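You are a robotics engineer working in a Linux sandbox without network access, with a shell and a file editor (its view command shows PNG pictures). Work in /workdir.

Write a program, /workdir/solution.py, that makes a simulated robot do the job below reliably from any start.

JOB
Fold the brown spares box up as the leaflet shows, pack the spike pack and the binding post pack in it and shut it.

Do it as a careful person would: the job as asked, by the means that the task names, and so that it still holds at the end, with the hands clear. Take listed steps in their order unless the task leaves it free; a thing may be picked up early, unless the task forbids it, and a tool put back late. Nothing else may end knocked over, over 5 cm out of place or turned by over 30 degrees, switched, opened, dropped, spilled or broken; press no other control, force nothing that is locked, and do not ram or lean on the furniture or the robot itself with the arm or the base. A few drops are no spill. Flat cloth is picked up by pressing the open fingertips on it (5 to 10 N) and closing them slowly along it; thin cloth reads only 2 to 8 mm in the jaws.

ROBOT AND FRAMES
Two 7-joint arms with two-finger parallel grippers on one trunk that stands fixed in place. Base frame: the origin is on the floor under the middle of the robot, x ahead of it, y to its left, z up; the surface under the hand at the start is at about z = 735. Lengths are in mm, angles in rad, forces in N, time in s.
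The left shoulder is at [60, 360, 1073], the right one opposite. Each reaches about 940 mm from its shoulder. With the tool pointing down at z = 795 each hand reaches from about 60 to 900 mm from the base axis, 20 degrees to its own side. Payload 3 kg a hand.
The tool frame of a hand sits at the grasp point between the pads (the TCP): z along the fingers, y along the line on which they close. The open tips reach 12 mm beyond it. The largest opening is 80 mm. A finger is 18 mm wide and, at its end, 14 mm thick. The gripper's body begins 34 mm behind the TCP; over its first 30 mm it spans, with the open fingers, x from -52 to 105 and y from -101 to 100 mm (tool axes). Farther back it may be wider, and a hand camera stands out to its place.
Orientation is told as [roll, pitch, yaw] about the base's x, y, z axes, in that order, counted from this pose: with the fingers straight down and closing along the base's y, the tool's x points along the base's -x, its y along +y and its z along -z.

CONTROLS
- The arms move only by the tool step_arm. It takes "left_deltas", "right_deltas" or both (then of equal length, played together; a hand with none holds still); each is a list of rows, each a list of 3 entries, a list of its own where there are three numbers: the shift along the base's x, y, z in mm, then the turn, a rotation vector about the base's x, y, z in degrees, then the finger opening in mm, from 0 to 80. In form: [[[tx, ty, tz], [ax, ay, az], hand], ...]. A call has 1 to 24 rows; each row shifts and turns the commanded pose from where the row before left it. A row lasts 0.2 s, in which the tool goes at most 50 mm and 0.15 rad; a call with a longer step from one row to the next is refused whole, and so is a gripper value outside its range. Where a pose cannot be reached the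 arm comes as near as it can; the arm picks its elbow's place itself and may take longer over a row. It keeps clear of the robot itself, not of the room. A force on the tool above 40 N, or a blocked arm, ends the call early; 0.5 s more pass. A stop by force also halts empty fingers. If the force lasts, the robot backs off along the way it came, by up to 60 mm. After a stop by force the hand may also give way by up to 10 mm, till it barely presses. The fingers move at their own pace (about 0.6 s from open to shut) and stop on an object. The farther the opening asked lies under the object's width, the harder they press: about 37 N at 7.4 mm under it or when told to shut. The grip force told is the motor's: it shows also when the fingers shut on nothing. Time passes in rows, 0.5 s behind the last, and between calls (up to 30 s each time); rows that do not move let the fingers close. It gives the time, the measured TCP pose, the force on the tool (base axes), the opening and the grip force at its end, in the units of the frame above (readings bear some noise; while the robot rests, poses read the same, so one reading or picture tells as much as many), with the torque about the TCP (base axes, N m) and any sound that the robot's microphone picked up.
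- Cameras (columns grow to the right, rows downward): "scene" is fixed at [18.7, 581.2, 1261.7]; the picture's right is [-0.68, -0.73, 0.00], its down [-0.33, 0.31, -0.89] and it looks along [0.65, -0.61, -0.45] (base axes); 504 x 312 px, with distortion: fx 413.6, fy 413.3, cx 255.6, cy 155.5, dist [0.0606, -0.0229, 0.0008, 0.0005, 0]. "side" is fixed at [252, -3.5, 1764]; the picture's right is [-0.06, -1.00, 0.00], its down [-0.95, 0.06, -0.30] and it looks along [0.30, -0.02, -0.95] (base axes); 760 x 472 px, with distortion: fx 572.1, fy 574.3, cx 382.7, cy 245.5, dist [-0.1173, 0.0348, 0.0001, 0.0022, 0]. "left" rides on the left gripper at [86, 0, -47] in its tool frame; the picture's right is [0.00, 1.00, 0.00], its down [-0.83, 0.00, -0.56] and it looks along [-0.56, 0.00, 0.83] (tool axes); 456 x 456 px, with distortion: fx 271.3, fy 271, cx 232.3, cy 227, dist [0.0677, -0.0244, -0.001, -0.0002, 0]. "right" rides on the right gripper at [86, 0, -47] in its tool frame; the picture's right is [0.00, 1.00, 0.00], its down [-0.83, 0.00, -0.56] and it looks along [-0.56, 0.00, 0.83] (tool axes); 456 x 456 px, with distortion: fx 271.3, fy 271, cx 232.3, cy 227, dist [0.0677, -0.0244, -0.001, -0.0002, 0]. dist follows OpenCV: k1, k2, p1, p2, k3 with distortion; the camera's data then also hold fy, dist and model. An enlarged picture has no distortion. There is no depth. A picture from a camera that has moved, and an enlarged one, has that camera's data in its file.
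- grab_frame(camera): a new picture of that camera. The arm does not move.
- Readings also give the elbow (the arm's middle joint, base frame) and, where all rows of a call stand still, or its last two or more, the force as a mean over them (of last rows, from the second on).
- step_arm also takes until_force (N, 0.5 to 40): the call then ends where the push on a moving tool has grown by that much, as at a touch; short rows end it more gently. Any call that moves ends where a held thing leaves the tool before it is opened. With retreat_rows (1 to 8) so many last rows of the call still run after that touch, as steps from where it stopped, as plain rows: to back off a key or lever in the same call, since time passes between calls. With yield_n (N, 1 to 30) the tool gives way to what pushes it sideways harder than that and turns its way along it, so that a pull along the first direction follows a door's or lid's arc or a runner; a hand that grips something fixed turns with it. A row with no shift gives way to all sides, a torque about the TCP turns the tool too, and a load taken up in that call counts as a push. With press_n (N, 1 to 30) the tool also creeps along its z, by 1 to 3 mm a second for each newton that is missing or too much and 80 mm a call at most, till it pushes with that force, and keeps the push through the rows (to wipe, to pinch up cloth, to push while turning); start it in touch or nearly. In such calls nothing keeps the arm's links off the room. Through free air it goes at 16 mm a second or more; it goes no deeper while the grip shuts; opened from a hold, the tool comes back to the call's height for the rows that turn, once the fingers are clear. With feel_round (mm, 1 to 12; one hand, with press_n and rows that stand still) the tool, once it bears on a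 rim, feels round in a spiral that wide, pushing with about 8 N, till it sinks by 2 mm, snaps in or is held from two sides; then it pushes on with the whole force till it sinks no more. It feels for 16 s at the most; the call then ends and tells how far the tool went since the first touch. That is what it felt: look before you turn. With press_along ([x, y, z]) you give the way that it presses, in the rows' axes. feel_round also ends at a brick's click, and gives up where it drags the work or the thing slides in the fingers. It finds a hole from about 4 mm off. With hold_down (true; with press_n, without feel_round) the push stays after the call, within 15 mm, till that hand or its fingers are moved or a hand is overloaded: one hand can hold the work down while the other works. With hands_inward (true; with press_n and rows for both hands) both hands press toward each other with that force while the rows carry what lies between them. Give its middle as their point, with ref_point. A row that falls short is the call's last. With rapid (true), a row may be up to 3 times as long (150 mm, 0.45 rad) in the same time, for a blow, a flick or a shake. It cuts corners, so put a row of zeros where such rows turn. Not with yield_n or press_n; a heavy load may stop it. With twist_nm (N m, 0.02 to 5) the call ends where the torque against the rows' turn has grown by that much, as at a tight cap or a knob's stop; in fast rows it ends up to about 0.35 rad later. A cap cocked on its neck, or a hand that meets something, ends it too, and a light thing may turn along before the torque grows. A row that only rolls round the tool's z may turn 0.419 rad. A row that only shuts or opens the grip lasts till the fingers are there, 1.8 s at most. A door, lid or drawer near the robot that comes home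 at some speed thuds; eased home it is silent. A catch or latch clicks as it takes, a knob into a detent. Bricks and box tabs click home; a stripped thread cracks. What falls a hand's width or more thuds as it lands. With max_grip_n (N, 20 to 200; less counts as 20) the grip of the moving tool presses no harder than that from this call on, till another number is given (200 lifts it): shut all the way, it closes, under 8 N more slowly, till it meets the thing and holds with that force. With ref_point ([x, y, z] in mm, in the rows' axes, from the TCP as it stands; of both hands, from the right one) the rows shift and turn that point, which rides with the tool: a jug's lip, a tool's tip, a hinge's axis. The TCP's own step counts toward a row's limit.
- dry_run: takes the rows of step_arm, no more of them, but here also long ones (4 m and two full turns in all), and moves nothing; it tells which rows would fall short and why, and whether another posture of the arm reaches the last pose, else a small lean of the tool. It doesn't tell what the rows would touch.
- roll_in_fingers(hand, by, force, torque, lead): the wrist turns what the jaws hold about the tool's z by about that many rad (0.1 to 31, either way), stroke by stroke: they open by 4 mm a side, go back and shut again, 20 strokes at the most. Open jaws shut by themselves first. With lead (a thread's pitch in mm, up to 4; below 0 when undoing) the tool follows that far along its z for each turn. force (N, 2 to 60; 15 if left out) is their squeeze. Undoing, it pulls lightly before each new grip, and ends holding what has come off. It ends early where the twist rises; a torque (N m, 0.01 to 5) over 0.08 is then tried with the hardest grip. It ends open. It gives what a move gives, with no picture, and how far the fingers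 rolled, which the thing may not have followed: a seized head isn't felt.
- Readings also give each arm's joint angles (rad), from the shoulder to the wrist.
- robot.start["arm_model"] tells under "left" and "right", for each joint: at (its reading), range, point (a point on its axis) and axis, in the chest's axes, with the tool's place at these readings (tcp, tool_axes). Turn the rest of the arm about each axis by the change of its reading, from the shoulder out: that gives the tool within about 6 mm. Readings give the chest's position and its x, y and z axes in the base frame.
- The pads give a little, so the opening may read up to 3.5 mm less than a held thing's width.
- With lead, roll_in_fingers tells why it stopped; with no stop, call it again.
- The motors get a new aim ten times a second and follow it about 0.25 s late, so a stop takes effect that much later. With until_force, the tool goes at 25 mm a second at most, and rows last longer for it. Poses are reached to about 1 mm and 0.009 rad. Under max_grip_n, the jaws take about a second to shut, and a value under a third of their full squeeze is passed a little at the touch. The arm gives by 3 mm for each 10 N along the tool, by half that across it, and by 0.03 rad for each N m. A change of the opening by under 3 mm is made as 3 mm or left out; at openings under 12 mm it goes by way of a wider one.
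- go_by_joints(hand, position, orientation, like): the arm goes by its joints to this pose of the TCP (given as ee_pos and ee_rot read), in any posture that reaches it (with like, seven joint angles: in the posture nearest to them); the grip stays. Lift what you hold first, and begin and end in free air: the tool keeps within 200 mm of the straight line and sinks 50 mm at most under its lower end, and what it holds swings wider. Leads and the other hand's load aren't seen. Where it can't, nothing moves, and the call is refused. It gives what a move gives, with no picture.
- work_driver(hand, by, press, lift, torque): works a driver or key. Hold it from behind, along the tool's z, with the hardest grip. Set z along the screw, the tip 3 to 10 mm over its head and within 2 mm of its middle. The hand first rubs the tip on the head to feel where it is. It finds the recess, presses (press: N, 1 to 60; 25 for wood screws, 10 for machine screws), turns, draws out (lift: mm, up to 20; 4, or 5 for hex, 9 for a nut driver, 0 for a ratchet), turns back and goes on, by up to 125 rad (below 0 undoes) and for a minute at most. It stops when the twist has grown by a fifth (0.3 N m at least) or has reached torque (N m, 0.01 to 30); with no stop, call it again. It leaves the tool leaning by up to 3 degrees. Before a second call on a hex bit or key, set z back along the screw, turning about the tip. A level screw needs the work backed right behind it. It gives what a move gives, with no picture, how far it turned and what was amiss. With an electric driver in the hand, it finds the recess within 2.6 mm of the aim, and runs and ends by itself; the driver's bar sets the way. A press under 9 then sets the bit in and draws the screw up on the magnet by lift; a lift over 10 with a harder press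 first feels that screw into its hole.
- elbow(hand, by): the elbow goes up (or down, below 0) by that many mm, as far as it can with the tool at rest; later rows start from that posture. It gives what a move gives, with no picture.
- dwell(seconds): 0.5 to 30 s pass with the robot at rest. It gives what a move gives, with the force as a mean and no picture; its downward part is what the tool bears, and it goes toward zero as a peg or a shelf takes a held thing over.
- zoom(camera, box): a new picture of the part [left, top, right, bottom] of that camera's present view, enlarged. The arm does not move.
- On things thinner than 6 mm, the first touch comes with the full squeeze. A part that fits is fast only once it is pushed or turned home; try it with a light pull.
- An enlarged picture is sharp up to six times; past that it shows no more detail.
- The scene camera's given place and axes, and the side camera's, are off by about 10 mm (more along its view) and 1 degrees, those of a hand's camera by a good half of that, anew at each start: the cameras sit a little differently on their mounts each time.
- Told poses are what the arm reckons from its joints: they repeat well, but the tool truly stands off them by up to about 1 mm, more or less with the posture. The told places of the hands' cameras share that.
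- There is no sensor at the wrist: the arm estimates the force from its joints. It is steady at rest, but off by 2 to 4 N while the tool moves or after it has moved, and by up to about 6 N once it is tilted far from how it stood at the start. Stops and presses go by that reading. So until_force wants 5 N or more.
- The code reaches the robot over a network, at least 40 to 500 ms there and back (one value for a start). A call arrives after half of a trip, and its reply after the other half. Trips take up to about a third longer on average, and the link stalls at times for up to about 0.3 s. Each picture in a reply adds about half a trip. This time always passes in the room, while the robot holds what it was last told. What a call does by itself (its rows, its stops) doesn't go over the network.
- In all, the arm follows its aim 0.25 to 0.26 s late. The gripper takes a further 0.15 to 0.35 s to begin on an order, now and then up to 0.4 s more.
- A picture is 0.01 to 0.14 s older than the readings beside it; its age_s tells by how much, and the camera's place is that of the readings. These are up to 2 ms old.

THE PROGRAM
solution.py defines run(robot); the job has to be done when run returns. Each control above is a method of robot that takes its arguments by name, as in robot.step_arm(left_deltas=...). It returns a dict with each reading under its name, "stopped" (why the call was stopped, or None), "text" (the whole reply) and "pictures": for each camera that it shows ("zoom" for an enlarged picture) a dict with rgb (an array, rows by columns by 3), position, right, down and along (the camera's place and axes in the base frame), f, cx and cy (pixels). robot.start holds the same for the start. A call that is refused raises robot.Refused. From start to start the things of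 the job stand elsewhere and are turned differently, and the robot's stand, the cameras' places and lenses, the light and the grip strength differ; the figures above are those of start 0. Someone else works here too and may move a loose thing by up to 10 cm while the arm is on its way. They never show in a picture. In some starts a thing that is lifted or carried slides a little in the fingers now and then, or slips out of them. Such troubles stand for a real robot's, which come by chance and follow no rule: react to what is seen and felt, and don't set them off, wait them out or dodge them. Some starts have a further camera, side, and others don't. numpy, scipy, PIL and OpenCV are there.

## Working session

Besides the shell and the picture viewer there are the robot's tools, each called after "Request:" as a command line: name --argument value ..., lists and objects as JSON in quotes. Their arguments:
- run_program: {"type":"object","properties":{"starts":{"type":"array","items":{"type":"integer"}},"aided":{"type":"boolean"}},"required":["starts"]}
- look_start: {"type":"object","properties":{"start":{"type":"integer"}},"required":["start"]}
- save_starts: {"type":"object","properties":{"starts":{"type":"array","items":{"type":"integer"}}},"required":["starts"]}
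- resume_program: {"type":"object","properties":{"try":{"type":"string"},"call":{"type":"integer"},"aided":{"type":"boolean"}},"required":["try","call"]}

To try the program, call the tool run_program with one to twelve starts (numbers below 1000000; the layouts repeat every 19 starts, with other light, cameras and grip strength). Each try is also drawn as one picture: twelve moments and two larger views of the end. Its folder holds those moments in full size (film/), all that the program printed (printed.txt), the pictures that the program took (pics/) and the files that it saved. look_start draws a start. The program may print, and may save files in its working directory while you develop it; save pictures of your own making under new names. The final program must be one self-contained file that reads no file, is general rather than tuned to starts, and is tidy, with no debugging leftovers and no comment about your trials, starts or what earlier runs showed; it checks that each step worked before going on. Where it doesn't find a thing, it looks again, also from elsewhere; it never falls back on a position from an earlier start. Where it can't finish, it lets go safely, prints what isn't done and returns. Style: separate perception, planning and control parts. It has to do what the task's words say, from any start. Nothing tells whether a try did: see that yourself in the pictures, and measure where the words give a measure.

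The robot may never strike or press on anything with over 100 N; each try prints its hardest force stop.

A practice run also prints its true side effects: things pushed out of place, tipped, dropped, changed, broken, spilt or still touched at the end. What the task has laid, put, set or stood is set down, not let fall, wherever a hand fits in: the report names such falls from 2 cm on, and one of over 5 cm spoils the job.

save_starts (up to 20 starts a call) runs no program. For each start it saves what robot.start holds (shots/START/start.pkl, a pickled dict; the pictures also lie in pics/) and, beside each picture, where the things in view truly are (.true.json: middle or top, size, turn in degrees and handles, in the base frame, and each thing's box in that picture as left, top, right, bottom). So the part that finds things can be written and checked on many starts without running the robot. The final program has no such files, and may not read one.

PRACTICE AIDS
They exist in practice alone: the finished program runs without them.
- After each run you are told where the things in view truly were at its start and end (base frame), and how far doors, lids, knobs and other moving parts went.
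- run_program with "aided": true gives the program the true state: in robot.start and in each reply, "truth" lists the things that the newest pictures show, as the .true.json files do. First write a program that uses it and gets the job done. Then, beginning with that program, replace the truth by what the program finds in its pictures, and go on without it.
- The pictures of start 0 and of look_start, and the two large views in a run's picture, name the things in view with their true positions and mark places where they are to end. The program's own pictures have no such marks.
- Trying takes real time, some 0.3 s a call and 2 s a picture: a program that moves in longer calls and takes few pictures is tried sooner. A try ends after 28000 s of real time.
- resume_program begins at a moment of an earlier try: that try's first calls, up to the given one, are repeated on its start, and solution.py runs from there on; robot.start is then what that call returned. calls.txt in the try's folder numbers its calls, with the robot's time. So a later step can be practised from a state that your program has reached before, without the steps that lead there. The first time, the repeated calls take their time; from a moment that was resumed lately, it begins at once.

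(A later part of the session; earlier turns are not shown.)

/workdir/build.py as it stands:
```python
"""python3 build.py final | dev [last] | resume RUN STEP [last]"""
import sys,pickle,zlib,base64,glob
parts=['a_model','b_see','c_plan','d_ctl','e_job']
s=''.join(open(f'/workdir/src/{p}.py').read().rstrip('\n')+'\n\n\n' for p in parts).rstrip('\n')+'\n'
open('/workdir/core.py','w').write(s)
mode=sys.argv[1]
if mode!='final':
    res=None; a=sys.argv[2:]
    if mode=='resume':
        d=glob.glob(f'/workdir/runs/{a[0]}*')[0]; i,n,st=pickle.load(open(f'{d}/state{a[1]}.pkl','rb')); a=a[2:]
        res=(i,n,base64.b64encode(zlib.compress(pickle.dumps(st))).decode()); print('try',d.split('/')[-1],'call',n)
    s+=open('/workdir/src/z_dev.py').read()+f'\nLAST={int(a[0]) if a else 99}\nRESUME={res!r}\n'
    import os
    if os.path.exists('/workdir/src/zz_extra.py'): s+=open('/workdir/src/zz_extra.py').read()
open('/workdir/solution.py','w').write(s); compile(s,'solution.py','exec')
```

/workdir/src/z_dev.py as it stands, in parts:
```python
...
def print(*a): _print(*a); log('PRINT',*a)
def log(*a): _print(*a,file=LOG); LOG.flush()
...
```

```bash
cd /workdir && cat > lg.py <<'E'
import sys,re,glob
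d=glob.glob(f'/workdir/runs/{sys.argv[1]}*')[0]; a,b=int(sys.argv[2]),int(sys.argv[3]); drop=(sys.argv[4] if len(sys.argv)>4 else 'FS,NS,FF,NF,FB,NB,FW,WT,IW').split(',')
n=0
for l in open(d+'/log.txt'):
    m=re.match(r'\s*\[(\d+)\]',l)
    if m: n=int(m.group(1))
    if a<=n<=b:
        for k in drop: l=re.sub(r' '+k+r'[=~]?-?\d+(/-?\d+)?\b','',l)
        print(l.strip().replace('hz-0.5','')[:170])
E
python3 lg.py 081_start114 243 300 FS,NS,FF,NF,FB,NB,FW,WT,IW,FL
```

```text
[243] 516s R(-108,-210,99.8) F0,-1,-1 w57 g0 | BW=88 | box 591 -70 0.5 z87 
[244] LOOK r at 593 -70 0.1 err 1.7 -0.5 -0.4 q 0.92 BW90/88 TILT90
[245] 518s R(-107,-212,8.8) F0,0,1 w57 g0 | BW=88 | box 591 -70 0.5 z87 
[246] 520s R(-102,-212,2.3) F-4,1,4 w57 g2 | BW=88 | box 591 -70 0.5 z87 
[247] 521s R(-101,-212,2.1) F-10,2,16 w57 g2 | BW=88 | box 591 -70 0.5 z87 
[248] 523s R(-103,-212,2.1) F-11,0,18 w55 g12 | BW=88 | box 591 -70 0.7 z87 
[249] 527s R(-99,-211,15.5) F-7,-2,14 w53 g0 | BW=88 NWG=9 | box 591 -68 1.6 z87 
[250] 529s R(-111,-211,22.3) F1,-1,1 w51 g0 | BW=89 NWG=9 | box 591 -68 1.6 z87 
[251] 531s R(-110,-211,22.4) F0,-2,1 w72 g0 | BW=89 NWG=9 | box 591 -68 1.5 z87 
[252] 532s R(-110,-211,70.5) F1,-0,1 w57 g0 | BW=88 NWG=9 | box 591 -68 1.3 z87 
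[253] LOOK r at 593 -68 1.0 err 1.9 -0.0 -0.4 q 0.90 BW90/88 NWG12/9 TILT91
[254] 534s R(-113,-212,18.3) F0,-1,0 w50 g0 | BW=88 NWG=9 | box 591 -68 1.3 z87 
[255] 540s R(-72,-212,37.5) F-4,0,1 w50 g2 | BW=89 NWG=78 | box 591 -67 2.1 z87 
[256] 543s R(-39,-213,25.2) F-0,-1,6 w50 g0 | BW=89 NWG=137 | box 591 -67 2.1 z87 
[257] 548s R(-33,-213,10.6) F1,-1,4 w50 g0 | BW=89 NWG=165 | box 591 -67 2.1 z87 
[258] 549s R(-33,-213,10.5) F2,1,5 w49 g0 | BW=89 NWG=166 | box 591 -67 2.1 z87 
[259] 558s L(-1,-114,180.8) F1,-3,24 w80 g0 R(-33,-213,10.3) F1,1,4 w49 g0 | BW=89 NWG=166 | box 591 -67 1.9 z87 
[260] 562s R(-106,-212,71.0) F0,-0,1 w50 g0 | BW=89 NWG=96 | box 591 -67 1.9 z87 
[261] 563s R(-106,-212,109.9) F-1,0,1 w50 g0 | BW=89 NWG=96 | box 591 -67 1.9 z87 
[262] 565s R(-2,-311,150.4) F-1,-0,1 w80 g0 | BW=89 NWG=96 | box 591 -67 1.9 z87 
[263] LOOK r at 592 -66 1.7 err 1.5 0.9 -0.3 q 0.94 0.94 BW90/89 NWG95/96 TILT90
[264] 567s R(109,-212,99.4) F0,-0,0 w60 g0 | BW=89 NWG~96 | box 590 -67 2.0 z87 
[265] LOOK r at 591 -66 1.9 err 0.4 1.0 -0.1 q 0.93 BW90/89 NWG95/96 TILT90
[266] 569s R(108,-211,9.0) F1,-0,2 w57 g0 | BW=89 NWG=96 | box 591 -67 1.9 z87 
[267] 570s R(101,-211,2.6) F1,-0,2 w57 g0 | BW=89 NWG=96 | box 591 -67 1.8 z87 
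[268] 572s R(101,-211,1.9) F8,-1,16 w57 g0 | BW=89 NWG=96 | box 590 -67 1.9 z87 
[269] 574s R(101,-211,1.9) F9,0,16 w55 g15 | BW=89 NWG=96 | box 590 -67 1.9 z87 
[270] 577s R(98,-211,15.4) F12,-1,15 w52 g5 | BW=89 FWG=32 NWG=96 | box 591 -66 1.5 z87 
[271] 580s R(111,-210,21.8) F1,-0,-0 w51 g0 | BW=89 FWG=12 NWG=96 | box 591 -66 1.5 z87 
[272] 581s R(110,-210,22.1) F1,0,-0 w71 g0 | BW=89 FWG=12 NWG=96 | box 591 -66 1.5 z87 
[273] 582s R(110,-211,70.1) F2,-1,0 w57 g0 | BW=89 FWG=12 NWG~96 | box 590 -67 1.6 z87 
[274] LOOK r at 590 -66 1.6 err 0.1 1.2 0.0 q 0.93 BW90/89 FWG15/12 NWG95/96 TILT91
[275] 585s R(113,-210,19.0) F-1,-1,2 w49 g0 | BW=89 FWG=12 NWG~96 | box 590 -67 1.6 z87 
[276] 590s R(72,-211,37.4) F6,1,-1 w50 g2 | BW=89 FWG=76 NWG=96 | box 591 -66 0.9 z87 
[277] 593s R(42,-211,25.3) F3,1,4 w50 g1 | BW=89 FWG=133 NWG=96 | box 590 -66 0.9 z87 
[278] 598s R(35,-211,11.3) F3,0,4 w50 g1 | BW=89 FWG=163 NWG=96 | box 590 -66 0.9 z87 
[279] 599s R(35,-211,11.2) F3,0,4 w50 g0 | BW=89 FWG=163 NWG=96 | box 590 -66 0.9 z87 
[280] 608s L(-1,-115,180.6) F-2,-3,25 w80 g0 R(35,-211,11.0) F3,1,3 w50 g0 | BW=89 FWG=164 NWG=96 | box 590 -66 0.9 z87 
[281] 612s R(106,-210,70.3) F-0,-0,1 w49 g0 | BW=89 FWG=93 NWG~96 | box 590 -67 1.1 z87 
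[282] 613s R(106,-209,110.8) F-1,-1,1 w49 g0 | BW=89 FWG=93 NWG~96 | box 590 -67 1.1 z87 
[283] 615s R(4,-309,149.5) F1,-0,0 w80 g0 | BW=89 FWG=93 NWG=96 | box 590 -66 0.9 z87 
[284] LOOK r at 592 -66 0.7 err 1.2 0.5 -0.2 q 0.95 0.94 BW90/89 FWG94/93 NWG95/96 TILT90
[284] end of step at 592 -66 0.7 err 1.2 0.5 -0.2 q  BW90/89 FWG94/93 NWG95/96 TILT90
==== 7 set the tray on its floor call 284
[285] 616s R(4,-310,149.8) F-0,-0,-0 w80 g0 | BW=89 FWG=93 NWG=96 | box 590 -66 0.9 z87 
[286] 620s R(0,-344,171.5) F-1,-1,0 w44 g0 | BW=89 FWG=93 NWG=96 | box 591 -66 0.9 z87 
[287] 622s R(1,-149,170.1) F-3,-3,-0 w44 g0 | BW=89 FWG=93 NWG=96 | box 591 -66 0.9 z87 
[288] 625s R(0,-104,171.1) F-3,-2,1 w44 g0 | BW=89 FWG=93 NWG=96 | box 591 -66 0.9 z87 
[289] 627s R(1,-104,171.4) F-1,-2,0 w16 g0 | BW=89 FWG=93 NWG=95 | box 590 -66 1.0 z87 
[290] 629s R(0,-104,171.6) F-2,-1,3 w9 g23 | BW=90 FWG=93 NWG=95 | box 590 -66 1.0 z87 
[291] 631s L(-0,-116,181.0) F-3,-3,3 w80 g0 | BW=89 FWG=93 NWG=95 | box 590 -66 1.1 z87 
[292] 634s L(0,-76,250.0) F-2,-1,-0 w80 g0 | BW=89 FWG=93 NWG=95 | box 590 -66 1.1 z87 
[293] 636s L(3,291,250.2) F-1,-1,-0 w80 g0 | BW=89 FWG=93 NWG=95 | box 590 -66 1.0 z87 
[294] 637s R(0,-101,172.2) F-2,-2,5 w9 g22 | BW=88 FWG=93 NWG=95 | box 591 -65 0.5 z87 
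[295] 643s R(2,73,71.8) F1,-0,2 w9 g23 | BW=36 FWG=93 NWG=95 | box 591 -65 0.5 z27 hz0.5
[296] 645s R(0,84,21.5) F1,-0,4 w9 g23 | BW=36 FWG=93 NWG=95 | box 592 -62 0.1
[297] 647s R(0,84,21.8) F-0,-0,2 w33 g0 | BW=36 FWG=93 NWG=95 | box 593 -61 -0.0
[298] 649s R(-0,84,101.6) F1,-1,1 w33 g0 | BW=36 FWG=93 NWG=95 | box 593 -61 -0.0
[299] 652s R(1,84,270.5) F1,0,1 w33 g0 | BW=36 FWG=93 NWG=95 | box 593 -61 -0.0
[300] 655s R(-1,-370,271.1) F1,1,-1 w72 g0 | BW=36 FWG=93 NWG=95 | box 593 -61 -0.0
```

```bash
cd /workdir && python3 lg.py 081_start114 328 400
```

```text
[328] 699s L(-30,-32,26.9) F-0,-1,0 w48 g19 | BW=36 FL=55 FWG=93 NWG=95 | box 593 -61 -0.0
[329] 700s L(-30,-32,9.2) F-0,-3,3 w48 g19 | BW=36 FL=55 FWG=93 NWG=95 | box 593 -61 -0.0
[330] 702s L(-30,-32,8.0) F-1,-2,1 w58 g0 | BW=36 FL=55 FWG=93 NWG=95 | box 593 -61 -0.0
[331] 704s L(-30,-31,105.1) F-0,-1,1 w58 g0 | BW=36 FL=55 FWG=93 NWG=95 | box 593 -61 -0.0
[332] 704s L(-31,-31,111.0) F-1,-1,1 w58 g0 | BW=36 FL=55 FWG=93 NWG=95 | box 593 -61 -0.0
[333] 706s L(1,39,150.0) F-1,-1,1 w80 g0 | BW=36 FL=55 FWG=93 NWG=95 | box 593 -61 -0.0
[334] LOOK l at 594 -62 -0.1 err 1.2 -0.8 -0.1 q 0.96 BW37/36 LID-1/-1 FL54/55 FWG94/93 NWG95/95
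pack 334 spike [627. -44.  89.] miss 2.0 ([626.0, -41.0, 749.0], -90.0)
pack 334 bindi [563. -94.  89.] miss 2.1 ([563.0, -92.0, 749.0], -90.0)
[334] end of step at 594 -62 -0.1 err 1.2 -0.8 -0.1 q  BW37/36 LID-1/-1 FL54/55 FWG94/93 NWG95/95
==== 9 shut the lid call 334
[335] 707s L(2,82,130.2) F-0,-0,2 w60 g0 | BW=36 FL=55 FWG=93 NWG=95 | box 593 -61 -0.0
[336] LOOK l at 593 -62 -0.2 err 0.6 -0.3 -0.2 q 1.00 BW37/36 LID-1/-1 FL54/55 FWG94/93 NWG95/95
[337] 710s L(2,84,64.2) F-2,0,2 w40 g0 | BW=36 FL=55 FWG=93 NWG=95 | box 593 -61 -0.0
[338] 711s L(-0,84,55.5) F-3,-0,8 w40 g0 | BW=36 FL=55 FWG=93 NWG=95 | box 593 -61 0.0
[339] 714s R(42,-316,76.2) F-1,-2,0 w72 g0 | BW=36 FL=55 FWG=93 NWG=95 | box 593 -61 0.0
[340] 719s R(42,-156,189.8) F1,-2,4 w72 g0 | BW=71 LID=4 FL=55 FWG=93 NWG=95 | box 593 -61 0.0
[341] 723s R(42,-56,158.5) F1,-2,0 w72 g0 | BW=90 LID=22 FL=55 FWG=93 NWG=95 | box 593 -61 -0.1
!! stopped in row 14 (left hand): the force on the tool passed its limit at 40 N (the readings are from after the stop); the commanded pose is now the measured one
PRINT shutting the lid: stopped in row 14 (left hand): the force on the tool passed its limit at 40 N (the readings are from after the stop); the commanded pose is now th
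[342] 725s L(-0,83,55.9) F-2,-0,1 w64 g0 | BW=90 LID=22 FL=55 FWG=93 NWG=95 | box 593 -61 -0.1
[343] 726s L(-0,82,91.0) F-1,-2,-0 w64 g0 | BW=90 LID=22 FL=55 FWG=93 NWG=95 | box 593 -60 -0.4
[344] 727s L(-1,82,111.5) F-1,-1,0 w64 g0 | BW=90 LID=22 FL=55 FWG=93 NWG=95 | box 593 -59 -0.7
[345] 728s L(-1,82,111.7) F-1,-2,0 w64 g0 | BW=90 LID=22 FL=55 FWG=93 NWG=95 | box 593 -59 -0.7
[346] 730s R(43,-69,270.8) F-1,-2,0 w72 g0 | BW=37 LID=6 FL=55 FWG=93 NWG=95 | box 594 -46 -1.9
[347] 733s R(11,-385,269.5) F-1,1,-0 w72 g0 | BW=37 LID=6 FL=55 FWG=93 NWG=95 | box 594 -46 -1.9
[348] 734s R(11,-385,271.8) F-1,-0,-0 w72 g0 | BW=37 LID=6 FL=55 FWG=93 NWG=95 | box 594 -46 -1.9
[349] 735s R(11,-386,269.9) F0,0,1 w72 g0 | BW=37 LID=6 FL=55 FWG=93 NWG=95 | box 594 -46 -1.9
[350] 737s L(-133,90,150.2) F-2,-2,1 w80 g0 | BW=37 LID=6 FL=55 FWG=93 NWG=95 | box 594 -46 -1.9
[351] LOOK l at 595 -47 -2.2 err 1.2 -1.0 -0.2 q 0.92 0.92 BW37/37 LID7/6 FL54/55 FWG94/93 NWG95/95 TILT0
pack 351 spike [634. -41. -61.] miss 5.6 ([627.0, -27.0, 749.0], 88.0)
pack 351 bindi [568. -82. -86.] miss 3.6 ([562.0, -75.0, 749.0], 88.0)
[352] 741s L(2,82,129.9) F-1,-1,1 w40 g0 | BW=37 LID=6 FL=55 FWG=93 NWG~95 | box 594 -46 -1.9
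[353] LOOK l at 594 -46 -2.2 err 0.5 -0.4 -0.3 q 1.00 BW37/37 LID7/6 FL54/55 FWG94/93 NWG95/95
[354] 743s L(1,83,65.1) F-1,-1,2 w40 g0 | BW=37 LID=6 FL=55 FWG=93 NWG=95 | box 594 -46 -1.9
[355] 745s L(1,84,55.4) F-3,-1,9 w40 g0 | BW=37 LID=6 FL=55 FWG=93 NWG=95 | box 594 -46 -1.9
[356] 747s R(43,-314,76.3) F-1,-1,0 w72 g0 | BW=37 LID=6 FL=55 FWG=93 NWG=95 | box 594 -46 -1.9
[357] 753s R(42,-157,189.4) F0,-1,-0 w72 g0 | BW=66 LID=10 FL=55 FWG=93 NWG=95 | box 594 -46 -1.9
[358] 757s R(41,-39,143.4) F1,-1,1 w72 g0 | BW=90 LID=34 FL=55 FWG=93 NWG=95 | box 594 -46 -1.9
[359] 759s R(41,-55,112.2) F-0,-2,4 w72 g0 | BW=90 LID=36 FL=55 FWG=93 NWG=95 | box 594 -46 -1.9
[360] 760s L(1,84,89.1) F-2,-1,-0 w40 g0 | BW=90 LID=36 FL=55 FWG=93 NWG=95 | box 594 -45 -1.9
[361] 761s L(1,158,167.6) F-2,0,-0 w40 g0 | BW=90 LID=36 FL=55 FWG=93 NWG=95 | box 594 -45 -2.1
[362] LOOK l at 595 -46 -2.5 err 0.8 -0.9 -0.4 q 1.00 BW90/90 LID38/36 FL54/55 FWG94/93 NWG95/95
[363] 764s R(42,-32,81.1) F-0,-1,2 w72 g0 | BW=90 LID=66 FL=55 FWG=93 NWG=95 | box 594 -43 -2.3
[364] 767s R(-2,-71,65.8) F0,-2,2 w72 g0 | BW=90 LID=66 FL=55 FWG=93 NWG=95 | box 596 -41 -2.6
[365] LOOK l at 596 -42 -2.8 err 0.3 -0.6 -0.3 q 0.97 BW89/90 LID67/66 FL54/55 FWG94/93 NWG95/95
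[366] 770s R(-1,-65,61.5) F1,-2,1 w72 g0 | BW=90 LID=64 FL=55 FWG=93 NWG=95 | box 597 -35 -2.8
[367] 771s L(-0,113,68.2) F-0,-1,1 w40 g0 | BW=90 LID=64 FL=55 FWG=93 NWG=95 | box 597 -35 -2.8
[368] 775s L(-1,79,58.9) F0,5,1 w40 g0 | BW=85 LID=70 FL=91 FWG=93 NWG=95 | box 597 -36 -2.9
[369] 776s R(-0,-63,63.2) F-2,-6,7 w73 g0 | BW=88 LID=68 FL=100 FWG=93 NWG=95 | box 597 -36 -2.9
[370] 777s R(-0,-62,60.6) F-1,-2,10 w73 g1 | BW=90 LID=71 FL=108 FWG=93 NWG=95 | box 597 -36 -2.8
[371] 778s R(-1,-59,54.7) F0,-3,1 w72 g0 | BW=87 LID=83 FL=106 FWG=93 NWG=95 | box 597 -38 -2.8
[372] 780s L(-2,96,61.9) F-0,-1,-1 w40 g0 | BW=87 LID=83 FL=92 FWG=93 NWG=95 | box 597 -38 -2.9
[373] 781s R(-1,-58,52.4) F1,-2,2 w72 g0 | BW=87 LID=87 FL=91 FWG=93 NWG=95 | box 597 -38 -2.8
[374] 782s R(-2,-58,50.2) F0,-1,1 w72 g0 | BW=87 LID=91 FL=88 FWG=93 NWG=95 | box 597 -38 -2.8
[375] 783s R(-1,-58,48.7) F1,-2,3 w72 g0 | BW=88 LID=94 FL=86 FWG=93 NWG=95 | box 597 -38 -2.8
[376] 784s L(-2,135,127.3) F-0,-1,0 w40 g0 | BW=88 LID=94 FL=86 FWG=93 NWG=95 | box 597 -38 -2.8
[377] 786s R(-1,-65,55.8) F-1,-1,-0 w72 g0 | BW=88 LID=94 FL=86 FWG=93 NWG=95 | box 597 -38 -2.8
[378] 787s R(-2,-64,152.9) F1,-1,-0 w72 g0 | BW=88 LID=94 FL=86 FWG=93 NWG=95 | box 597 -38 -2.8
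[379] 789s R(-1,-64,271.1) F1,0,1 w72 g0 | BW=88 LID=94 FL=86 FWG=93 NWG=95 | box 597 -38 -2.8
[380] 792s R(-2,-374,269.6) F-0,0,0 w72 g0 | BW=88 LID=94 FL=86 FWG=93 NWG=95 | box 597 -38 -2.8
[381] 794s L(-131,106,150.3) F-1,-1,2 w80 g0 | BW=88 LID=94 FL=86 FWG=93 NWG=95 | box 597 -38 -2.8
[382] LOOK l at 599 -38 -3.0 err 1.5 -0.5 -0.2 q 0.98 0.98 BW84/88 LID95/94 FL54/86 FWG94/93 NWG95/95 TILT0
[382] end of step at 599 -38 -3.0 err 1.5 -0.5 -0.2 q  BW84/88 LID95/94 FL54/86 FWG94/93 NWG95/95
PRINT DONE 793.8
[383] 796s R(-2,-374,270.4) F0,-0,-0 w72 g0 | BW=88 LID=94 FL=86 FWG=93 NWG=95 | box 597 -38 -2.8
[384] 796s R(0,-371,270.4) F-0,-1,0 w72 g0 | BW=88 LID=94 FL=86 FWG=93 NWG=95 | box 597 -38 -2.8
```

```bash
cd /workdir && awk '/^==== 340/,/^==== 342/' runs/081_start114/texts.txt | cut -c1-400 | head -40
```

```text
==== 340
clock: 719.3
left_ee_pos: [593.0, 28.3, 800.8]
left_ee_rot: [0.005, -0.527, -1.579]
left_force: [-1.9, 0.0, 7.2]
left_torque: [0.13, 0.04, 0.11]
left_opening: 39.6
left_grasp_force: 0.0
left_joint angles: [-0.208, 0.792, 0.707, 2.059, 0.082, 0.26, -1.363]
left_elbow: [334.0, 362.9, 1250.1]
right_ee_pos: [634.6, -220.6, 936.4]
right_ee_rot: [-0.047, -0.259, 1.473]
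right_force: [1.5, -2.0, 4.0]
right_torque: [0.0, -0.11, -0.07]
right_opening: 72.0
right_grasp_force: 0.0
right_joint angles: [0.349, 0.262, -0.15, 2.131, 0.442, 0.674, -1.597]
right_elbow: [214.9, -317.2, 1357.0]
right joints allow a turn about the tool's z of: [3.84, -2.094]
chest position: [-0.1, -0.0, 1073.1]
chest axes: [[1.0, 0.0, 0.0002], [0.0, 1.0, 0.0001], [-0.0002, -0.0001, 1.0]]
==== 341
clock: 722.8
left_ee_pos: [593.1, 28.7, 801.2]
left_ee_rot: [0.002, -0.525, -1.578]
left_force: [-2.6, 1.0, 2.3]
left_torque: [0.16, 0.06, 0.05]
left_opening: 39.6
left_grasp_force: 0.1
left_joint angles: [-0.208, 0.791, 0.707, 2.059, 0.082, 0.265, -1.361]
left_elbow: [333.9, 362.8, 1250.9]
right_ee_pos: [634.2, -119.8, 905.1]
right_ee_rot: [-0.04, -0.258, 1.477]
right_force: [0.8, -1.7, 0.4]
right_torque: [-0.16, -0.03, -0.02]
right_opening: 72.3
right_grasp_force: 0.1
right_joint angles: [0.482, 0.387, -0.115, 2.042, 0.456, 0.607, -1.456]
right_elbow: [237.2, -277.9, 1335.1]
right joints allow a turn about the tool's z of: [3.84, -3.142]
```

View /workdir/runs/081_start114/film.png

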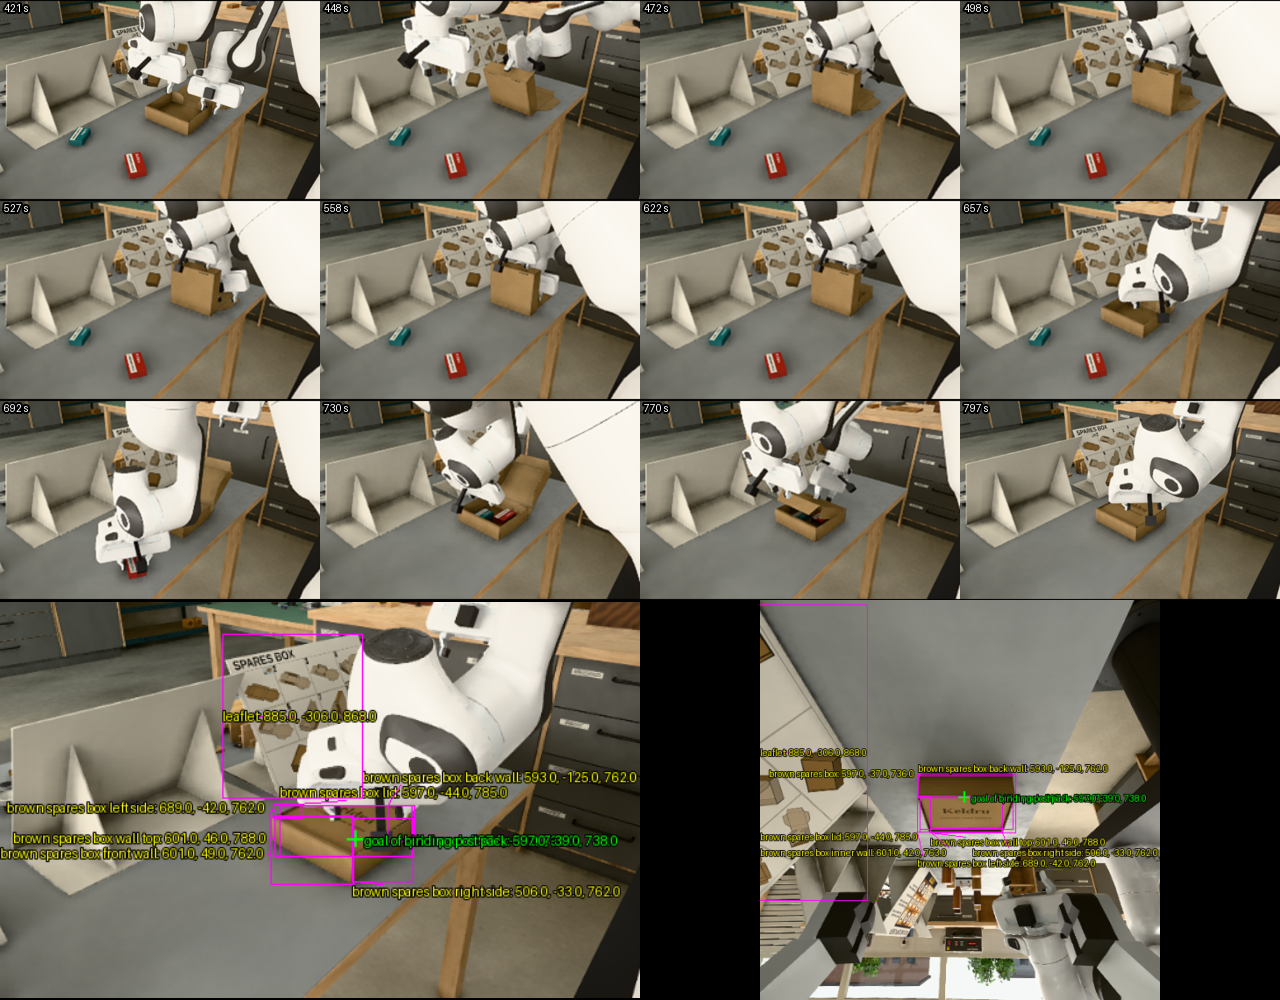

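```bash
cd /workdir && cp -r src src_081 && python3 build.py dev
```

```text
(no output)
```

Request:
run_program --starts '[194,196,197,201,204,206,207,208,195,205,191,199]' --aided true

```text
start 194: the program ran to its end; ended at 1147 s after 505 calls; force stops 3, the hardest at 40 N; side effects: none; picture: runs/082_start194/film.png
truly, at the start (base frame, mm): brown spares box middle [514.0, -275.0, 736.0], turned 151.0 degrees; spike pack middle [533.0, 135.0, 746.0], turned -153.0 degrees; brown spares box inside top [513.0, -277.0, 738.0], turned 151.0 degrees; binding post pack middle [560.0, 38.0, 746.0], turned 142.0 degrees; brown spares box back wall middle [459.0, -374.0, 736.0], turned to -0.0 degrees (shut 90.0, open 0.0); brown spares box left back ear middle [562.0, -430.0, 736.0], turned to 0.0 degrees (shut 90.0, open 0.0); brown spares box left side middle [616.0, -332.0, 736.0], turned to 0.0 degrees (shut 90.0, open 0.0); brown spares box right front ear middle [466.0, -120.0, 736.0], turned to -0.0 degrees (shut 90.0, open 0.0); brown spares box lid middle [408.0, -467.0, 736.0], turned to 0.0 degrees (shut 90.0, open 0.0); brown spares box right back ear middle [357.0, -317.0, 736.0], turned to 0.0 degrees (shut 90.0, open 0.0); brown spares box left lid wing middle [500.0, -522.0, 736.0], turned to 0.0 degrees (shut 90.0, open 0.0); brown spares box right side middle [411.0, -219.0, 736.0], turned to 0.0 degrees (shut 90.0, open 0.0); brown spares box front wall middle [568.0, -177.0, 736.0], turned to -0.0 degrees (shut 90.0, open 0.0); brown spares box inner wall middle [596.0, -127.0, 736.0], turned to -0.0 degrees (shut 90.0, open 0.0); brown spares box left front ear middle [670.0, -234.0, 736.0], turned to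 -0.0 degrees (shut 90.0, open 0.0); brown spares box wall top middle [582.0, -152.0, 736.0], turned to -0.0 degrees (shut 90.0, open 0.0)
truly, at the end (base frame, mm): brown spares box middle [486.0, -138.0, 736.0], turned -178.0 degrees; spike pack middle [533.0, 135.0, 746.0], turned -153.0 degrees; brown spares box inside top [486.0, -140.0, 738.0], turned -178.0 degrees; binding post pack middle [560.0, 38.0, 746.0], turned 142.0 degrees; brown spares box lid flap middle [495.0, -420.0, 862.0], turned to 27.6 degrees (shut 90.0, open 0.0); brown spares box lid middle [493.0, -338.0, 804.0], turned to -2.0 degrees (shut 90.0, open 0.0); brown spares box right back ear middle [425.0, -224.0, 762.0], turned to 87.6 degrees (shut 90.0, open 0.0); brown spares box left back ear middle [552.0, -220.0, 762.0], turned to 88.3 degrees (shut 90.0, open 0.0); brown spares box back wall middle [489.0, -246.0, 750.0], turned to 31.9 degrees (shut 90.0, open 0.0); brown spares box right lid wing middle [386.0, -345.0, 806.0], turned to 0.2 degrees (shut 90.0, open 0.0); brown spares box left lid wing middle [599.0, -338.0, 806.0], turned to 0.2 degrees (shut 90.0, open 0.0); brown spares box wall top middle [483.0, -54.0, 788.0], turned to 88.8 degrees (shut 90.0, open 0.0); brown spares box right side middle [394.0, -141.0, 762.0], turned to 89.7 degrees (shut 90.0, open 0.0); brown spares box left side middle [577.0, -135.0, 762.0], turned to 89.7 degrees (shut 90.0, open 0.0); brown spares box inner wall middle [483.0, -58.0, 763.0], turned to 90.4 degrees (shut 90.0, open 0.0); brown spares box front wall middle [483.0, -51.0, 762.0], turned to 89.4 degrees (shut 90.0, open 0.0)
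truly, parts that move: brown spares box back wall turns from 90 (shut) to 0 (open) degrees: -0 at the start, -0.9 to 91.5 on the way, 31.9 at the end; brown spares box left back ear turns from 90 (shut) to 0 (open) degrees: 0 at the start, -68.7 to 151.5 on the way, 88.3 at the end; brown spares box left side turns from 90 (shut) to 0 (open) degrees: 0 at the start, 0 to 159.6 on the way, 89.7 at the end; brown spares box right front ear turns from 90 (shut) to 0 (open) degrees: -0 at the start, -75.3 to 143.1 on the way, 90 at the end; brown spares box lid turns from 90 (shut) to 0 (open) degrees: 0 at the start, -2.1 to 7.6 on the way, -2 at the end; brown spares box right back ear turns from 90 (shut) to 0 (open) degrees: 0 at the start, -75.7 to 148.6 on the way, 87.6 at the end; brown spares box left lid wing turns from 90 (shut) to 0 (open) degrees: 0 at the start, 0 to 0.3 on the way, 0.2 at the end; brown spares box right side turns from 90 (shut) to 0 (open) degrees: 0 at the start, 0 to 161.5 on the way, 89.7 at the end
laying out: stopped in row 24 (right hand): the force on the tool passed its limit at 40 N (the readings are from after the stop); the commanded pose is now the measured one
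laying out: stopped in row 3 (right hand): the force on the tool passed its limit at 40 N (the readings are from after the stop); the commanded pose is now the measured one
folding the back wall up: the hand found nothing to press on
folding the flap: stopped in row 14 (right hand): the arm was blocked (forearm on something outside); the commanded pose is now the measured one
FAILED in 6 fold the flap and the wings: folding the flap: no success in 12 tries

start 196: the program ran to its end; ended at 800 s after 396 calls; force stops 0; side effects: none; picture: runs/082_start196/film.png
truly, at the start (base frame, mm): brown spares box middle [590.0, -136.0, 736.0], turned 179.0 degrees; spike pack middle [610.0, 122.0, 746.0], turned -73.0 degrees; brown spares box inside top [590.0, -137.0, 738.0], turned 179.0 degrees; binding post pack middle [762.0, 206.0, 746.0], turned 168.0 degrees; brown spares box right back ear middle [471.0, -246.0, 736.0], turned to 0.0 degrees (shut 90.0, open 0.0); brown spares box right side middle [472.0, -134.0, 736.0], turned to -0.0 degrees (shut 90.0, open 0.0); brown spares box back wall middle [588.0, -248.0, 736.0], turned to -0.0 degrees (shut 90.0, open 0.0); brown spares box right lid wing middle [479.0, -357.0, 736.0], turned to 0.0 degrees (shut 90.0, open 0.0); brown spares box lid middle [586.0, -355.0, 736.0], turned to 0.0 degrees (shut 90.0, open 0.0); brown spares box right front ear middle [474.0, -21.0, 736.0], turned to -0.0 degrees (shut 90.0, open 0.0); brown spares box left back ear middle [705.0, -249.0, 736.0], turned to 0.0 degrees (shut 90.0, open 0.0); brown spares box front wall middle [591.0, -23.0, 736.0], turned to -0.0 degrees (shut 90.0, open 0.0); brown spares box left side middle [707.0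, -138.0, 736.0], turned to 0.0 degrees (shut 90.0, open 0.0); oak diffuser block middle [630.0, 445.0, 760.0], turned -85.0 degrees; brown spares box wall top middle [592.0, 5.0, 736.0], turned to -0.0 degrees (shut 90.0, open 0.0); brown spares box left lid wing middle [693.0, -360.0, 736.0], turned to 0.0 degrees (shut 90.0, open 0.0)
truly, at the end (base frame, mm): brown spares box middle [585.0, -60.0, 736.0], turned 179.0 degrees; spike pack middle [617.0, -39.0, 749.0], turned -91.0 degrees; binding post pack middle [554.0, -92.0, 749.0], turned 89.0 degrees; brown spares box right front ear middle [524.0, 25.0, 762.0], turned to 89.6 degrees (shut 90.0, open 0.0); brown spares box wall top middle [586.0, 24.0, 788.0], turned to 86.6 degrees (shut 90.0, open 0.0); brown spares box right side middle [493.0, -58.0, 762.0], turned to 89.8 degrees (shut 90.0, open 0.0); brown spares box right lid wing middle [499.0, -63.0, 764.0], turned to 95.2 degrees (shut 90.0, open 0.0); brown spares box front wall middle [586.0, 27.0, 762.0], turned to 89.4 degrees (shut 90.0, open 0.0); brown spares box inner wall middle [586.0, 20.0, 763.0], turned to 92.6 degrees (shut 90.0, open 0.0); brown spares box lid flap middle [586.0, 15.0, 760.0], turned to 85.1 degrees (shut 90.0, open 0.0); brown spares box lid middle [584.0, -67.0, 784.0], turned to 94.6 degrees (shut 90.0, open 0.0); brown spares box left front ear middle [648.0, 22.0, 762.0], turned to 89.6 degrees (shut 90.0, open 0.0); brown spares box right back ear middle [520.0, -142.0, 762.0], turned to 89.5 degrees (shut 90.0, open 0.0); brown spares box back wall middle [583.0, -148.0, 762.0], turned to 87.7 degrees (shut 90.0, open 0.0); brown spares box left lid wing middle [670.0, -66.0, 764.0], turned to 94.4 degrees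 (shut 90.0, open 0.0); brown spares box left side middle [676.0, -62.0, 762.0], turned to 89.8 degrees (shut 90.0, open 0.0)
truly, parts that move: brown spares box right back ear turns from 90 (shut) to 0 (open) degrees: 0 at the start, -71 to 150.6 on the way, 89.5 at the end; brown spares box right side turns from 90 (shut) to 0 (open) degrees: -0 at the start, -0 to 160.1 on the way, 89.8 at the end; brown spares box back wall turns from 90 (shut) to 0 (open) degrees: -0 at the start, -0.6 to 90.5 on the way, 87.7 at the end; brown spares box right lid wing turns from 90 (shut) to 0 (open) degrees: 0 at the start, 0 to 166.6 on the way, 95.2 at the end; brown spares box lid turns from 90 (shut) to 0 (open) degrees: 0 at the start, -1.1 to 94.6 on the way, 94.6 at the end; brown spares box right front ear turns from 90 (shut) to 0 (open) degrees: -0 at the start, -70.6 to 144.4 on the way, 89.6 at the end; brown spares box left back ear turns from 90 (shut) to 0 (open) degrees: 0 at the start, -54 to 151.5 on the way, 89.5 at the end; brown spares box front wall turns from 90 (shut) to 0 (open) degrees: -0 at the start, -0.1 to 90.6 on the way, 89.4 at the end
DONE 797.9

start 197: the program ran to its end; ended at 869 s after 393 calls; force stops 0; side effects: none; picture: runs/082_start197/film.png
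truly, at the start (base frame, mm): brown spares box middle [565.0, -260.0, 736.0], turned 156.0 degrees; spike pack middle [511.0, 108.0, 746.0], turned -12.0 degrees; brown spares box inside top [564.0, -262.0, 738.0], turned 156.0 degrees; binding post pack middle [592.0, 2.0, 746.0], turned 55.0 degrees; brown spares box back wall middle [519.0, -363.0, 736.0], turned to -0.0 degrees (shut 90.0, open 0.0); brown spares box right back ear middle [412.0, -315.0, 736.0], turned to 0.0 degrees (shut 90.0, open 0.0); brown spares box lid middle [475.0, -461.0, 736.0], turned to 0.0 degrees (shut 90.0, open 0.0); brown spares box left back ear middle [626.0, -410.0, 736.0], turned to 0.0 degrees (shut 90.0, open 0.0); brown spares box right side middle [458.0, -213.0, 736.0], turned to 0.0 degrees (shut 90.0, open 0.0); brown spares box right front ear middle [504.0, -110.0, 736.0], turned to -0.0 degrees (shut 90.0, open 0.0); brown spares box left side middle [672.0, -308.0, 736.0], turned to 0.0 degrees (shut 90.0, open 0.0); brown spares box right lid wing middle [376.0, -420.0, 736.0], turned to 0.0 degrees (shut 90.0, open 0.0); brown spares box left lid wing middle [572.0, -507.0, 736.0], turned to 0.0 degrees (shut 90.0, open 0.0); brown spares box inner wall middle [634.0, -105.0, 736.0], turned to -0.0 degrees (shut 90.0, open 0.0); brown spares box front wall middle [610.0, -158.0, 736.0], turned to -0.0 degrees (shut 90.0, open 0.0); brown spares box wall top middle [622.0, -131.0, 736.0], turned to -0.0 degrees (shut 90.0, open 0.0)
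truly, at the end (base frame, mm): brown spares box middle [543.0, -89.0, 736.0], turned 179.0 degrees; spike pack middle [574.0, -69.0, 749.0], turned -92.0 degrees; brown spares box inside top [542.0, -91.0, 738.0], turned 179.0 degrees; binding post pack middle [511.0, -120.0, 749.0], turned -91.0 degrees; brown spares box right front ear middle [482.0, -4.0, 762.0], turned to 89.6 degrees (shut 90.0, open 0.0); brown spares box wall top middle [544.0, -6.0, 788.0], turned to 87.9 degrees (shut 90.0, open 0.0); brown spares box right side middle [451.0, -87.0, 762.0], turned to 89.7 degrees (shut 90.0, open 0.0); brown spares box right lid wing middle [459.0, -92.0, 765.0], turned to 99.9 degrees (shut 90.0, open 0.0); brown spares box front wall middle [545.0, -2.0, 762.0], turned to 89.4 degrees (shut 90.0, open 0.0); brown spares box inner wall middle [544.0, -9.0, 763.0], turned to 91.3 degrees (shut 90.0, open 0.0); brown spares box lid flap middle [544.0, -14.0, 760.0], turned to 85.1 degrees (shut 90.0, open 0.0); brown spares box lid middle [542.0, -96.0, 784.0], turned to 94.6 degrees (shut 90.0, open 0.0); brown spares box left front ear middle [607.0, -7.0, 762.0], turned to 89.6 degrees (shut 90.0, open 0.0); brown spares box back wall middle [540.0, -177.0, 762.0], turned to 87.7 degrees (shut 90.0, open 0.0); brown spares box left lid wing middle [628.0, -96.0, 764.0], turned to 94.8 degrees (shut 90.0, open 0.0); brown spares box left side middle [634.0, -91.0, 762.0], turned to 89.8 degrees (shut 90.0, open 0.0)
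truly, parts that move: brown spares box back wall turns from 90 (shut) to 0 (open) degrees: -0 at the start, -0.9 to 90.7 on the way, 87.7 at the end; brown spares box right back ear turns from 90 (shut) to 0 (open) degrees: 0 at the start, -68.9 to 149.3 on the way, 89.5 at the end; brown spares box lid turns from 90 (shut) to 0 (open) degrees: 0 at the start, -1.2 to 94.6 on the way, 94.6 at the end; brown spares box left back ear turns from 90 (shut) to 0 (open) degrees: 0 at the start, -54.3 to 149.6 on the way, 89.5 at the end; brown spares box right side turns from 90 (shut) to 0 (open) degrees: 0 at the start, 0 to 159.4 on the way, 89.7 at the end; brown spares box right front ear turns from 90 (shut) to 0 (open) degrees: -0 at the start, -68.6 to 144.9 on the way, 89.6 at the end; brown spares box left side turns from 90 (shut) to 0 (open) degrees: 0 at the start, 0 to 155.4 on the way, 89.8 at the end; brown spares box right lid wing turns from 90 (shut) to 0 (open) degrees: 0 at the start, 0 to 172 on the way, 99.9 at the end
DONE 866.1

start 201: the program ran to its end; ended at 783 s after 398 calls; force stops 0; side effects: none; picture: runs/082_start201/film.png
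truly, at the start (base frame, mm): brown spares box middle [625.0, -142.0, 736.0], turned 165.0 degrees; spike pack middle [806.0, 79.0, 746.0], turned 94.0 degrees; brown spares box inside top [625.0, -143.0, 738.0], turned 165.0 degrees; binding post pack middle [793.0, 228.0, 746.0], turned 111.0 degrees; brown spares box back wall middle [596.0, -250.0, 736.0], turned to -0.0 degrees (shut 90.0, open 0.0); brown spares box right back ear middle [483.0, -220.0, 736.0], turned to 0.0 degrees (shut 90.0, open 0.0); brown spares box right side middle [512.0, -112.0, 736.0], turned to 0.0 degrees (shut 90.0, open 0.0); brown spares box lid middle [569.0, -354.0, 736.0], turned to 0.0 degrees (shut 90.0, open 0.0); brown spares box right lid wing middle [465.0, -330.0, 736.0], turned to 0.0 degrees (shut 90.0, open 0.0); brown spares box left back ear middle [710.0, -280.0, 736.0], turned to 0.0 degrees (shut 90.0, open 0.0); brown spares box left side middle [738.0, -172.0, 736.0], turned to 0.0 degrees (shut 90.0, open 0.0); brown spares box left lid wing middle [672.0, -384.0, 736.0], turned to 0.0 degrees (shut 90.0, open 0.0); brown spares box front wall middle [654.0, -33.0, 736.0], turned to -0.0 degrees (shut 90.0, open 0.0); brown spares box right front ear middle [540.0, -3.0, 736.0], turned to -0.0 degrees (shut 90.0, open 0.0); brown spares box wall top middle [661.0, -5.0, 736.0], turned to -0.0 degrees (shut 90.0, open 0.0); brown spares box lid flap middle [543.0, -453.0, 736.0], turned to 0.0 degrees (shut 90.0, open 0.0)
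truly, at the end (base frame, mm): brown spares box middle [582.0, -58.0, 736.0], turned 179.0 degrees; spike pack middle [614.0, -38.0, 749.0], turned 89.0 degrees; brown spares box inside top [582.0, -60.0, 738.0], turned 179.0 degrees; binding post pack middle [551.0, -91.0, 749.0], turned 89.0 degrees; brown spares box right front ear middle [522.0, 27.0, 762.0], turned to 89.6 degrees (shut 90.0, open 0.0); brown spares box wall top middle [584.0, 25.0, 788.0], turned to 85.8 degrees (shut 90.0, open 0.0); brown spares box right side middle [491.0, -56.0, 762.0], turned to 89.7 degrees (shut 90.0, open 0.0); brown spares box right lid wing middle [497.0, -61.0, 764.0], turned to 96.6 degrees (shut 90.0, open 0.0); brown spares box front wall middle [584.0, 29.0, 762.0], turned to 89.5 degrees (shut 90.0, open 0.0); brown spares box inner wall middle [584.0, 22.0, 763.0], turned to 93.4 degrees (shut 90.0, open 0.0); brown spares box lid flap middle [584.0, 17.0, 760.0], turned to 85.1 degrees (shut 90.0, open 0.0); brown spares box lid middle [582.0, -65.0, 784.0], turned to 94.6 degrees (shut 90.0, open 0.0); brown spares box left front ear middle [646.0, 24.0, 762.0], turned to 89.6 degrees (shut 90.0, open 0.0); brown spares box right back ear middle [517.0, -140.0, 762.0], turned to 89.5 degrees (shut 90.0, open 0.0); brown spares box back wall middle [580.0, -146.0, 762.0], turned to 87.7 degrees (shut 90.0, open 0.0); brown spares box left lid wing middle [667.0, -64.0, 764.0], turned to 96.4 degrees (shut 90.0, open 0.0)
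truly, parts that move: brown spares box back wall turns from 90 (shut) to 0 (open) degrees: -0 at the start, -0.5 to 91 on the way, 87.7 at the end; brown spares box right back ear turns from 90 (shut) to 0 (open) degrees: 0 at the start, -71.1 to 151.9 on the way, 89.5 at the end; brown spares box right side turns from 90 (shut) to 0 (open) degrees: 0 at the start, -0.2 to 160.1 on the way, 89.7 at the end; brown spares box lid turns from 90 (shut) to 0 (open) degrees: 0 at the start, -1.1 to 94.6 on the way, 94.6 at the end; brown spares box right lid wing turns from 90 (shut) to 0 (open) degrees: 0 at the start, 0 to 165.1 on the way, 96.6 at the end; brown spares box left back ear turns from 90 (shut) to 0 (open) degrees: 0 at the start, -49.6 to 149.4 on the way, 89.5 at the end; brown spares box left side turns from 90 (shut) to 0 (open) degrees: 0 at the start, 0 to 154 on the way, 89.7 at the end; brown spares box left lid wing turns from 90 (shut) to 0 (open) degrees: 0 at the start, 0 to 165.4 on the way, 96.4 at the end
DONE 780.9

start 204: the program ran to its end; ended at 893 s after 475 calls; force stops 1, the hardest at 40 N; side effects: none; picture: runs/082_start204/film.png
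truly, at the start (base frame, mm): brown spares box middle [582.0, -217.0, 736.0], turned -175.0 degrees; spike pack middle [630.0, 85.0, 746.0], turned -44.0 degrees; brown spares box inside top [582.0, -218.0, 738.0], turned -175.0 degrees; binding post pack middle [519.0, 104.0, 746.0], turned 141.0 degrees; brown spares box right side middle [465.0, -227.0, 736.0], turned to 0.0 degrees (shut 90.0, open 0.0); brown spares box right back ear middle [475.0, -339.0, 736.0], turned to 0.0 degrees (shut 90.0, open 0.0); oak diffuser block middle [580.0, 345.0, 760.0], turned -85.0 degrees; brown spares box back wall middle [592.0, -329.0, 736.0], turned to -0.0 degrees (shut 90.0, open 0.0); oak diffuser block middle [580.0, 425.0, 780.0], turned -90.0 degrees; brown spares box right front ear middle [455.0, -115.0, 736.0], turned to -0.0 degrees (shut 90.0, open 0.0); brown spares box front wall middle [572.0, -105.0, 736.0], turned to -0.0 degrees (shut 90.0, open 0.0); cherry diffuser block middle [705.0, 345.0, 775.0], turned -86.0 degrees; brown spares box right lid wing middle [495.0, -448.0, 736.0], turned to 0.0 degrees (shut 90.0, open 0.0); brown spares box lid middle [601.0, -435.0, 736.0], turned to 0.0 degrees (shut 90.0, open 0.0); brown spares box wall top middle [569.0, -76.0, 736.0], turned to -0.0 degrees (shut 90.0, open 0.0); brown spares box left side middle [698.0, -206.0, 736.0], turned to 0.0 degrees (shut 90.0, open 0.0)
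truly, at the end (base frame, mm): brown spares box middle [592.0, -56.0, 736.0], turned 180.0 degrees; spike pack middle [623.0, -37.0, 749.0], turned -90.0 degrees; brown spares box inside top [592.0, -58.0, 738.0], turned 180.0 degrees; binding post pack middle [560.0, -88.0, 749.0], turned 90.0 degrees; brown spares box right front ear middle [530.0, 27.0, 762.0], turned to 89.6 degrees (shut 90.0, open 0.0); brown spares box wall top middle [592.0, 27.0, 788.0], turned to 87.5 degrees (shut 90.0, open 0.0); brown spares box right side middle [500.0, -56.0, 762.0], turned to 90.0 degrees (shut 90.0, open 0.0); brown spares box right lid wing middle [506.0, -60.0, 765.0], turned to 94.0 degrees (shut 90.0, open 0.0); brown spares box front wall middle [593.0, 30.0, 762.0], turned to 89.4 degrees (shut 90.0, open 0.0); brown spares box inner wall middle [592.0, 23.0, 763.0], turned to 91.7 degrees (shut 90.0, open 0.0); brown spares box lid flap middle [592.0, 19.0, 761.0], turned to 85.4 degrees (shut 90.0, open 0.0); brown spares box lid middle [592.0, -63.0, 785.0], turned to 94.4 degrees (shut 90.0, open 0.0); brown spares box left front ear middle [655.0, 27.0, 762.0], turned to 89.6 degrees (shut 90.0, open 0.0); brown spares box right back ear middle [528.0, -139.0, 762.0], turned to 89.5 degrees (shut 90.0, open 0.0); brown spares box back wall middle [591.0, -144.0, 762.0], turned to 87.7 degrees (shut 90.0, open 0.0); brown spares box left lid wing middle [677.0, -61.0, 765.0], turned to 95.2 degrees (shut 90.0, open 0.0)
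truly, parts that move: brown spares box right side turns from 90 (shut) to 0 (open) degrees: 0 at the start, 0 to 159.5 on the way, 90 at the end; brown spares box right back ear turns from 90 (shut) to 0 (open) degrees: 0 at the start, -69.2 to 149.9 on the way, 89.5 at the end; brown spares box back wall turns from 90 (shut) to 0 (open) degrees: -0 at the start, -0.9 to 90.6 on the way, 87.7 at the end; brown spares box right front ear turns from 90 (shut) to 0 (open) degrees: -0 at the start, -68.8 to 144.6 on the way, 89.6 at the end; brown spares box front wall turns from 90 (shut) to 0 (open) degrees: -0 at the start, -0.1 to 90.5 on the way, 89.4 at the end; brown spares box right lid wing turns from 90 (shut) to 0 (open) degrees: 0 at the start, 0 to 165.2 on the way, 94 at the end; brown spares box lid turns from 90 (shut) to 0 (open) degrees: 0 at the start, -1.1 to 94.4 on the way, 94.4 at the end; brown spares box wall top turns from 90 (shut) to 0 (open) degrees: -0 at the start, -0.4 to 98 on the way, 87.5 at the end
folding the far side: stopped in row 1 (left hand): the force on the tool passed its limit at 40 N (the readings are from after the stop); the commanded pose is now the measured one
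DONE 890.6

start 206: the program ran to its end; ended at 1190 s after 524 calls; force stops 6, the hardest at 44 N; side effects: none; picture: runs/082_start206/film.png
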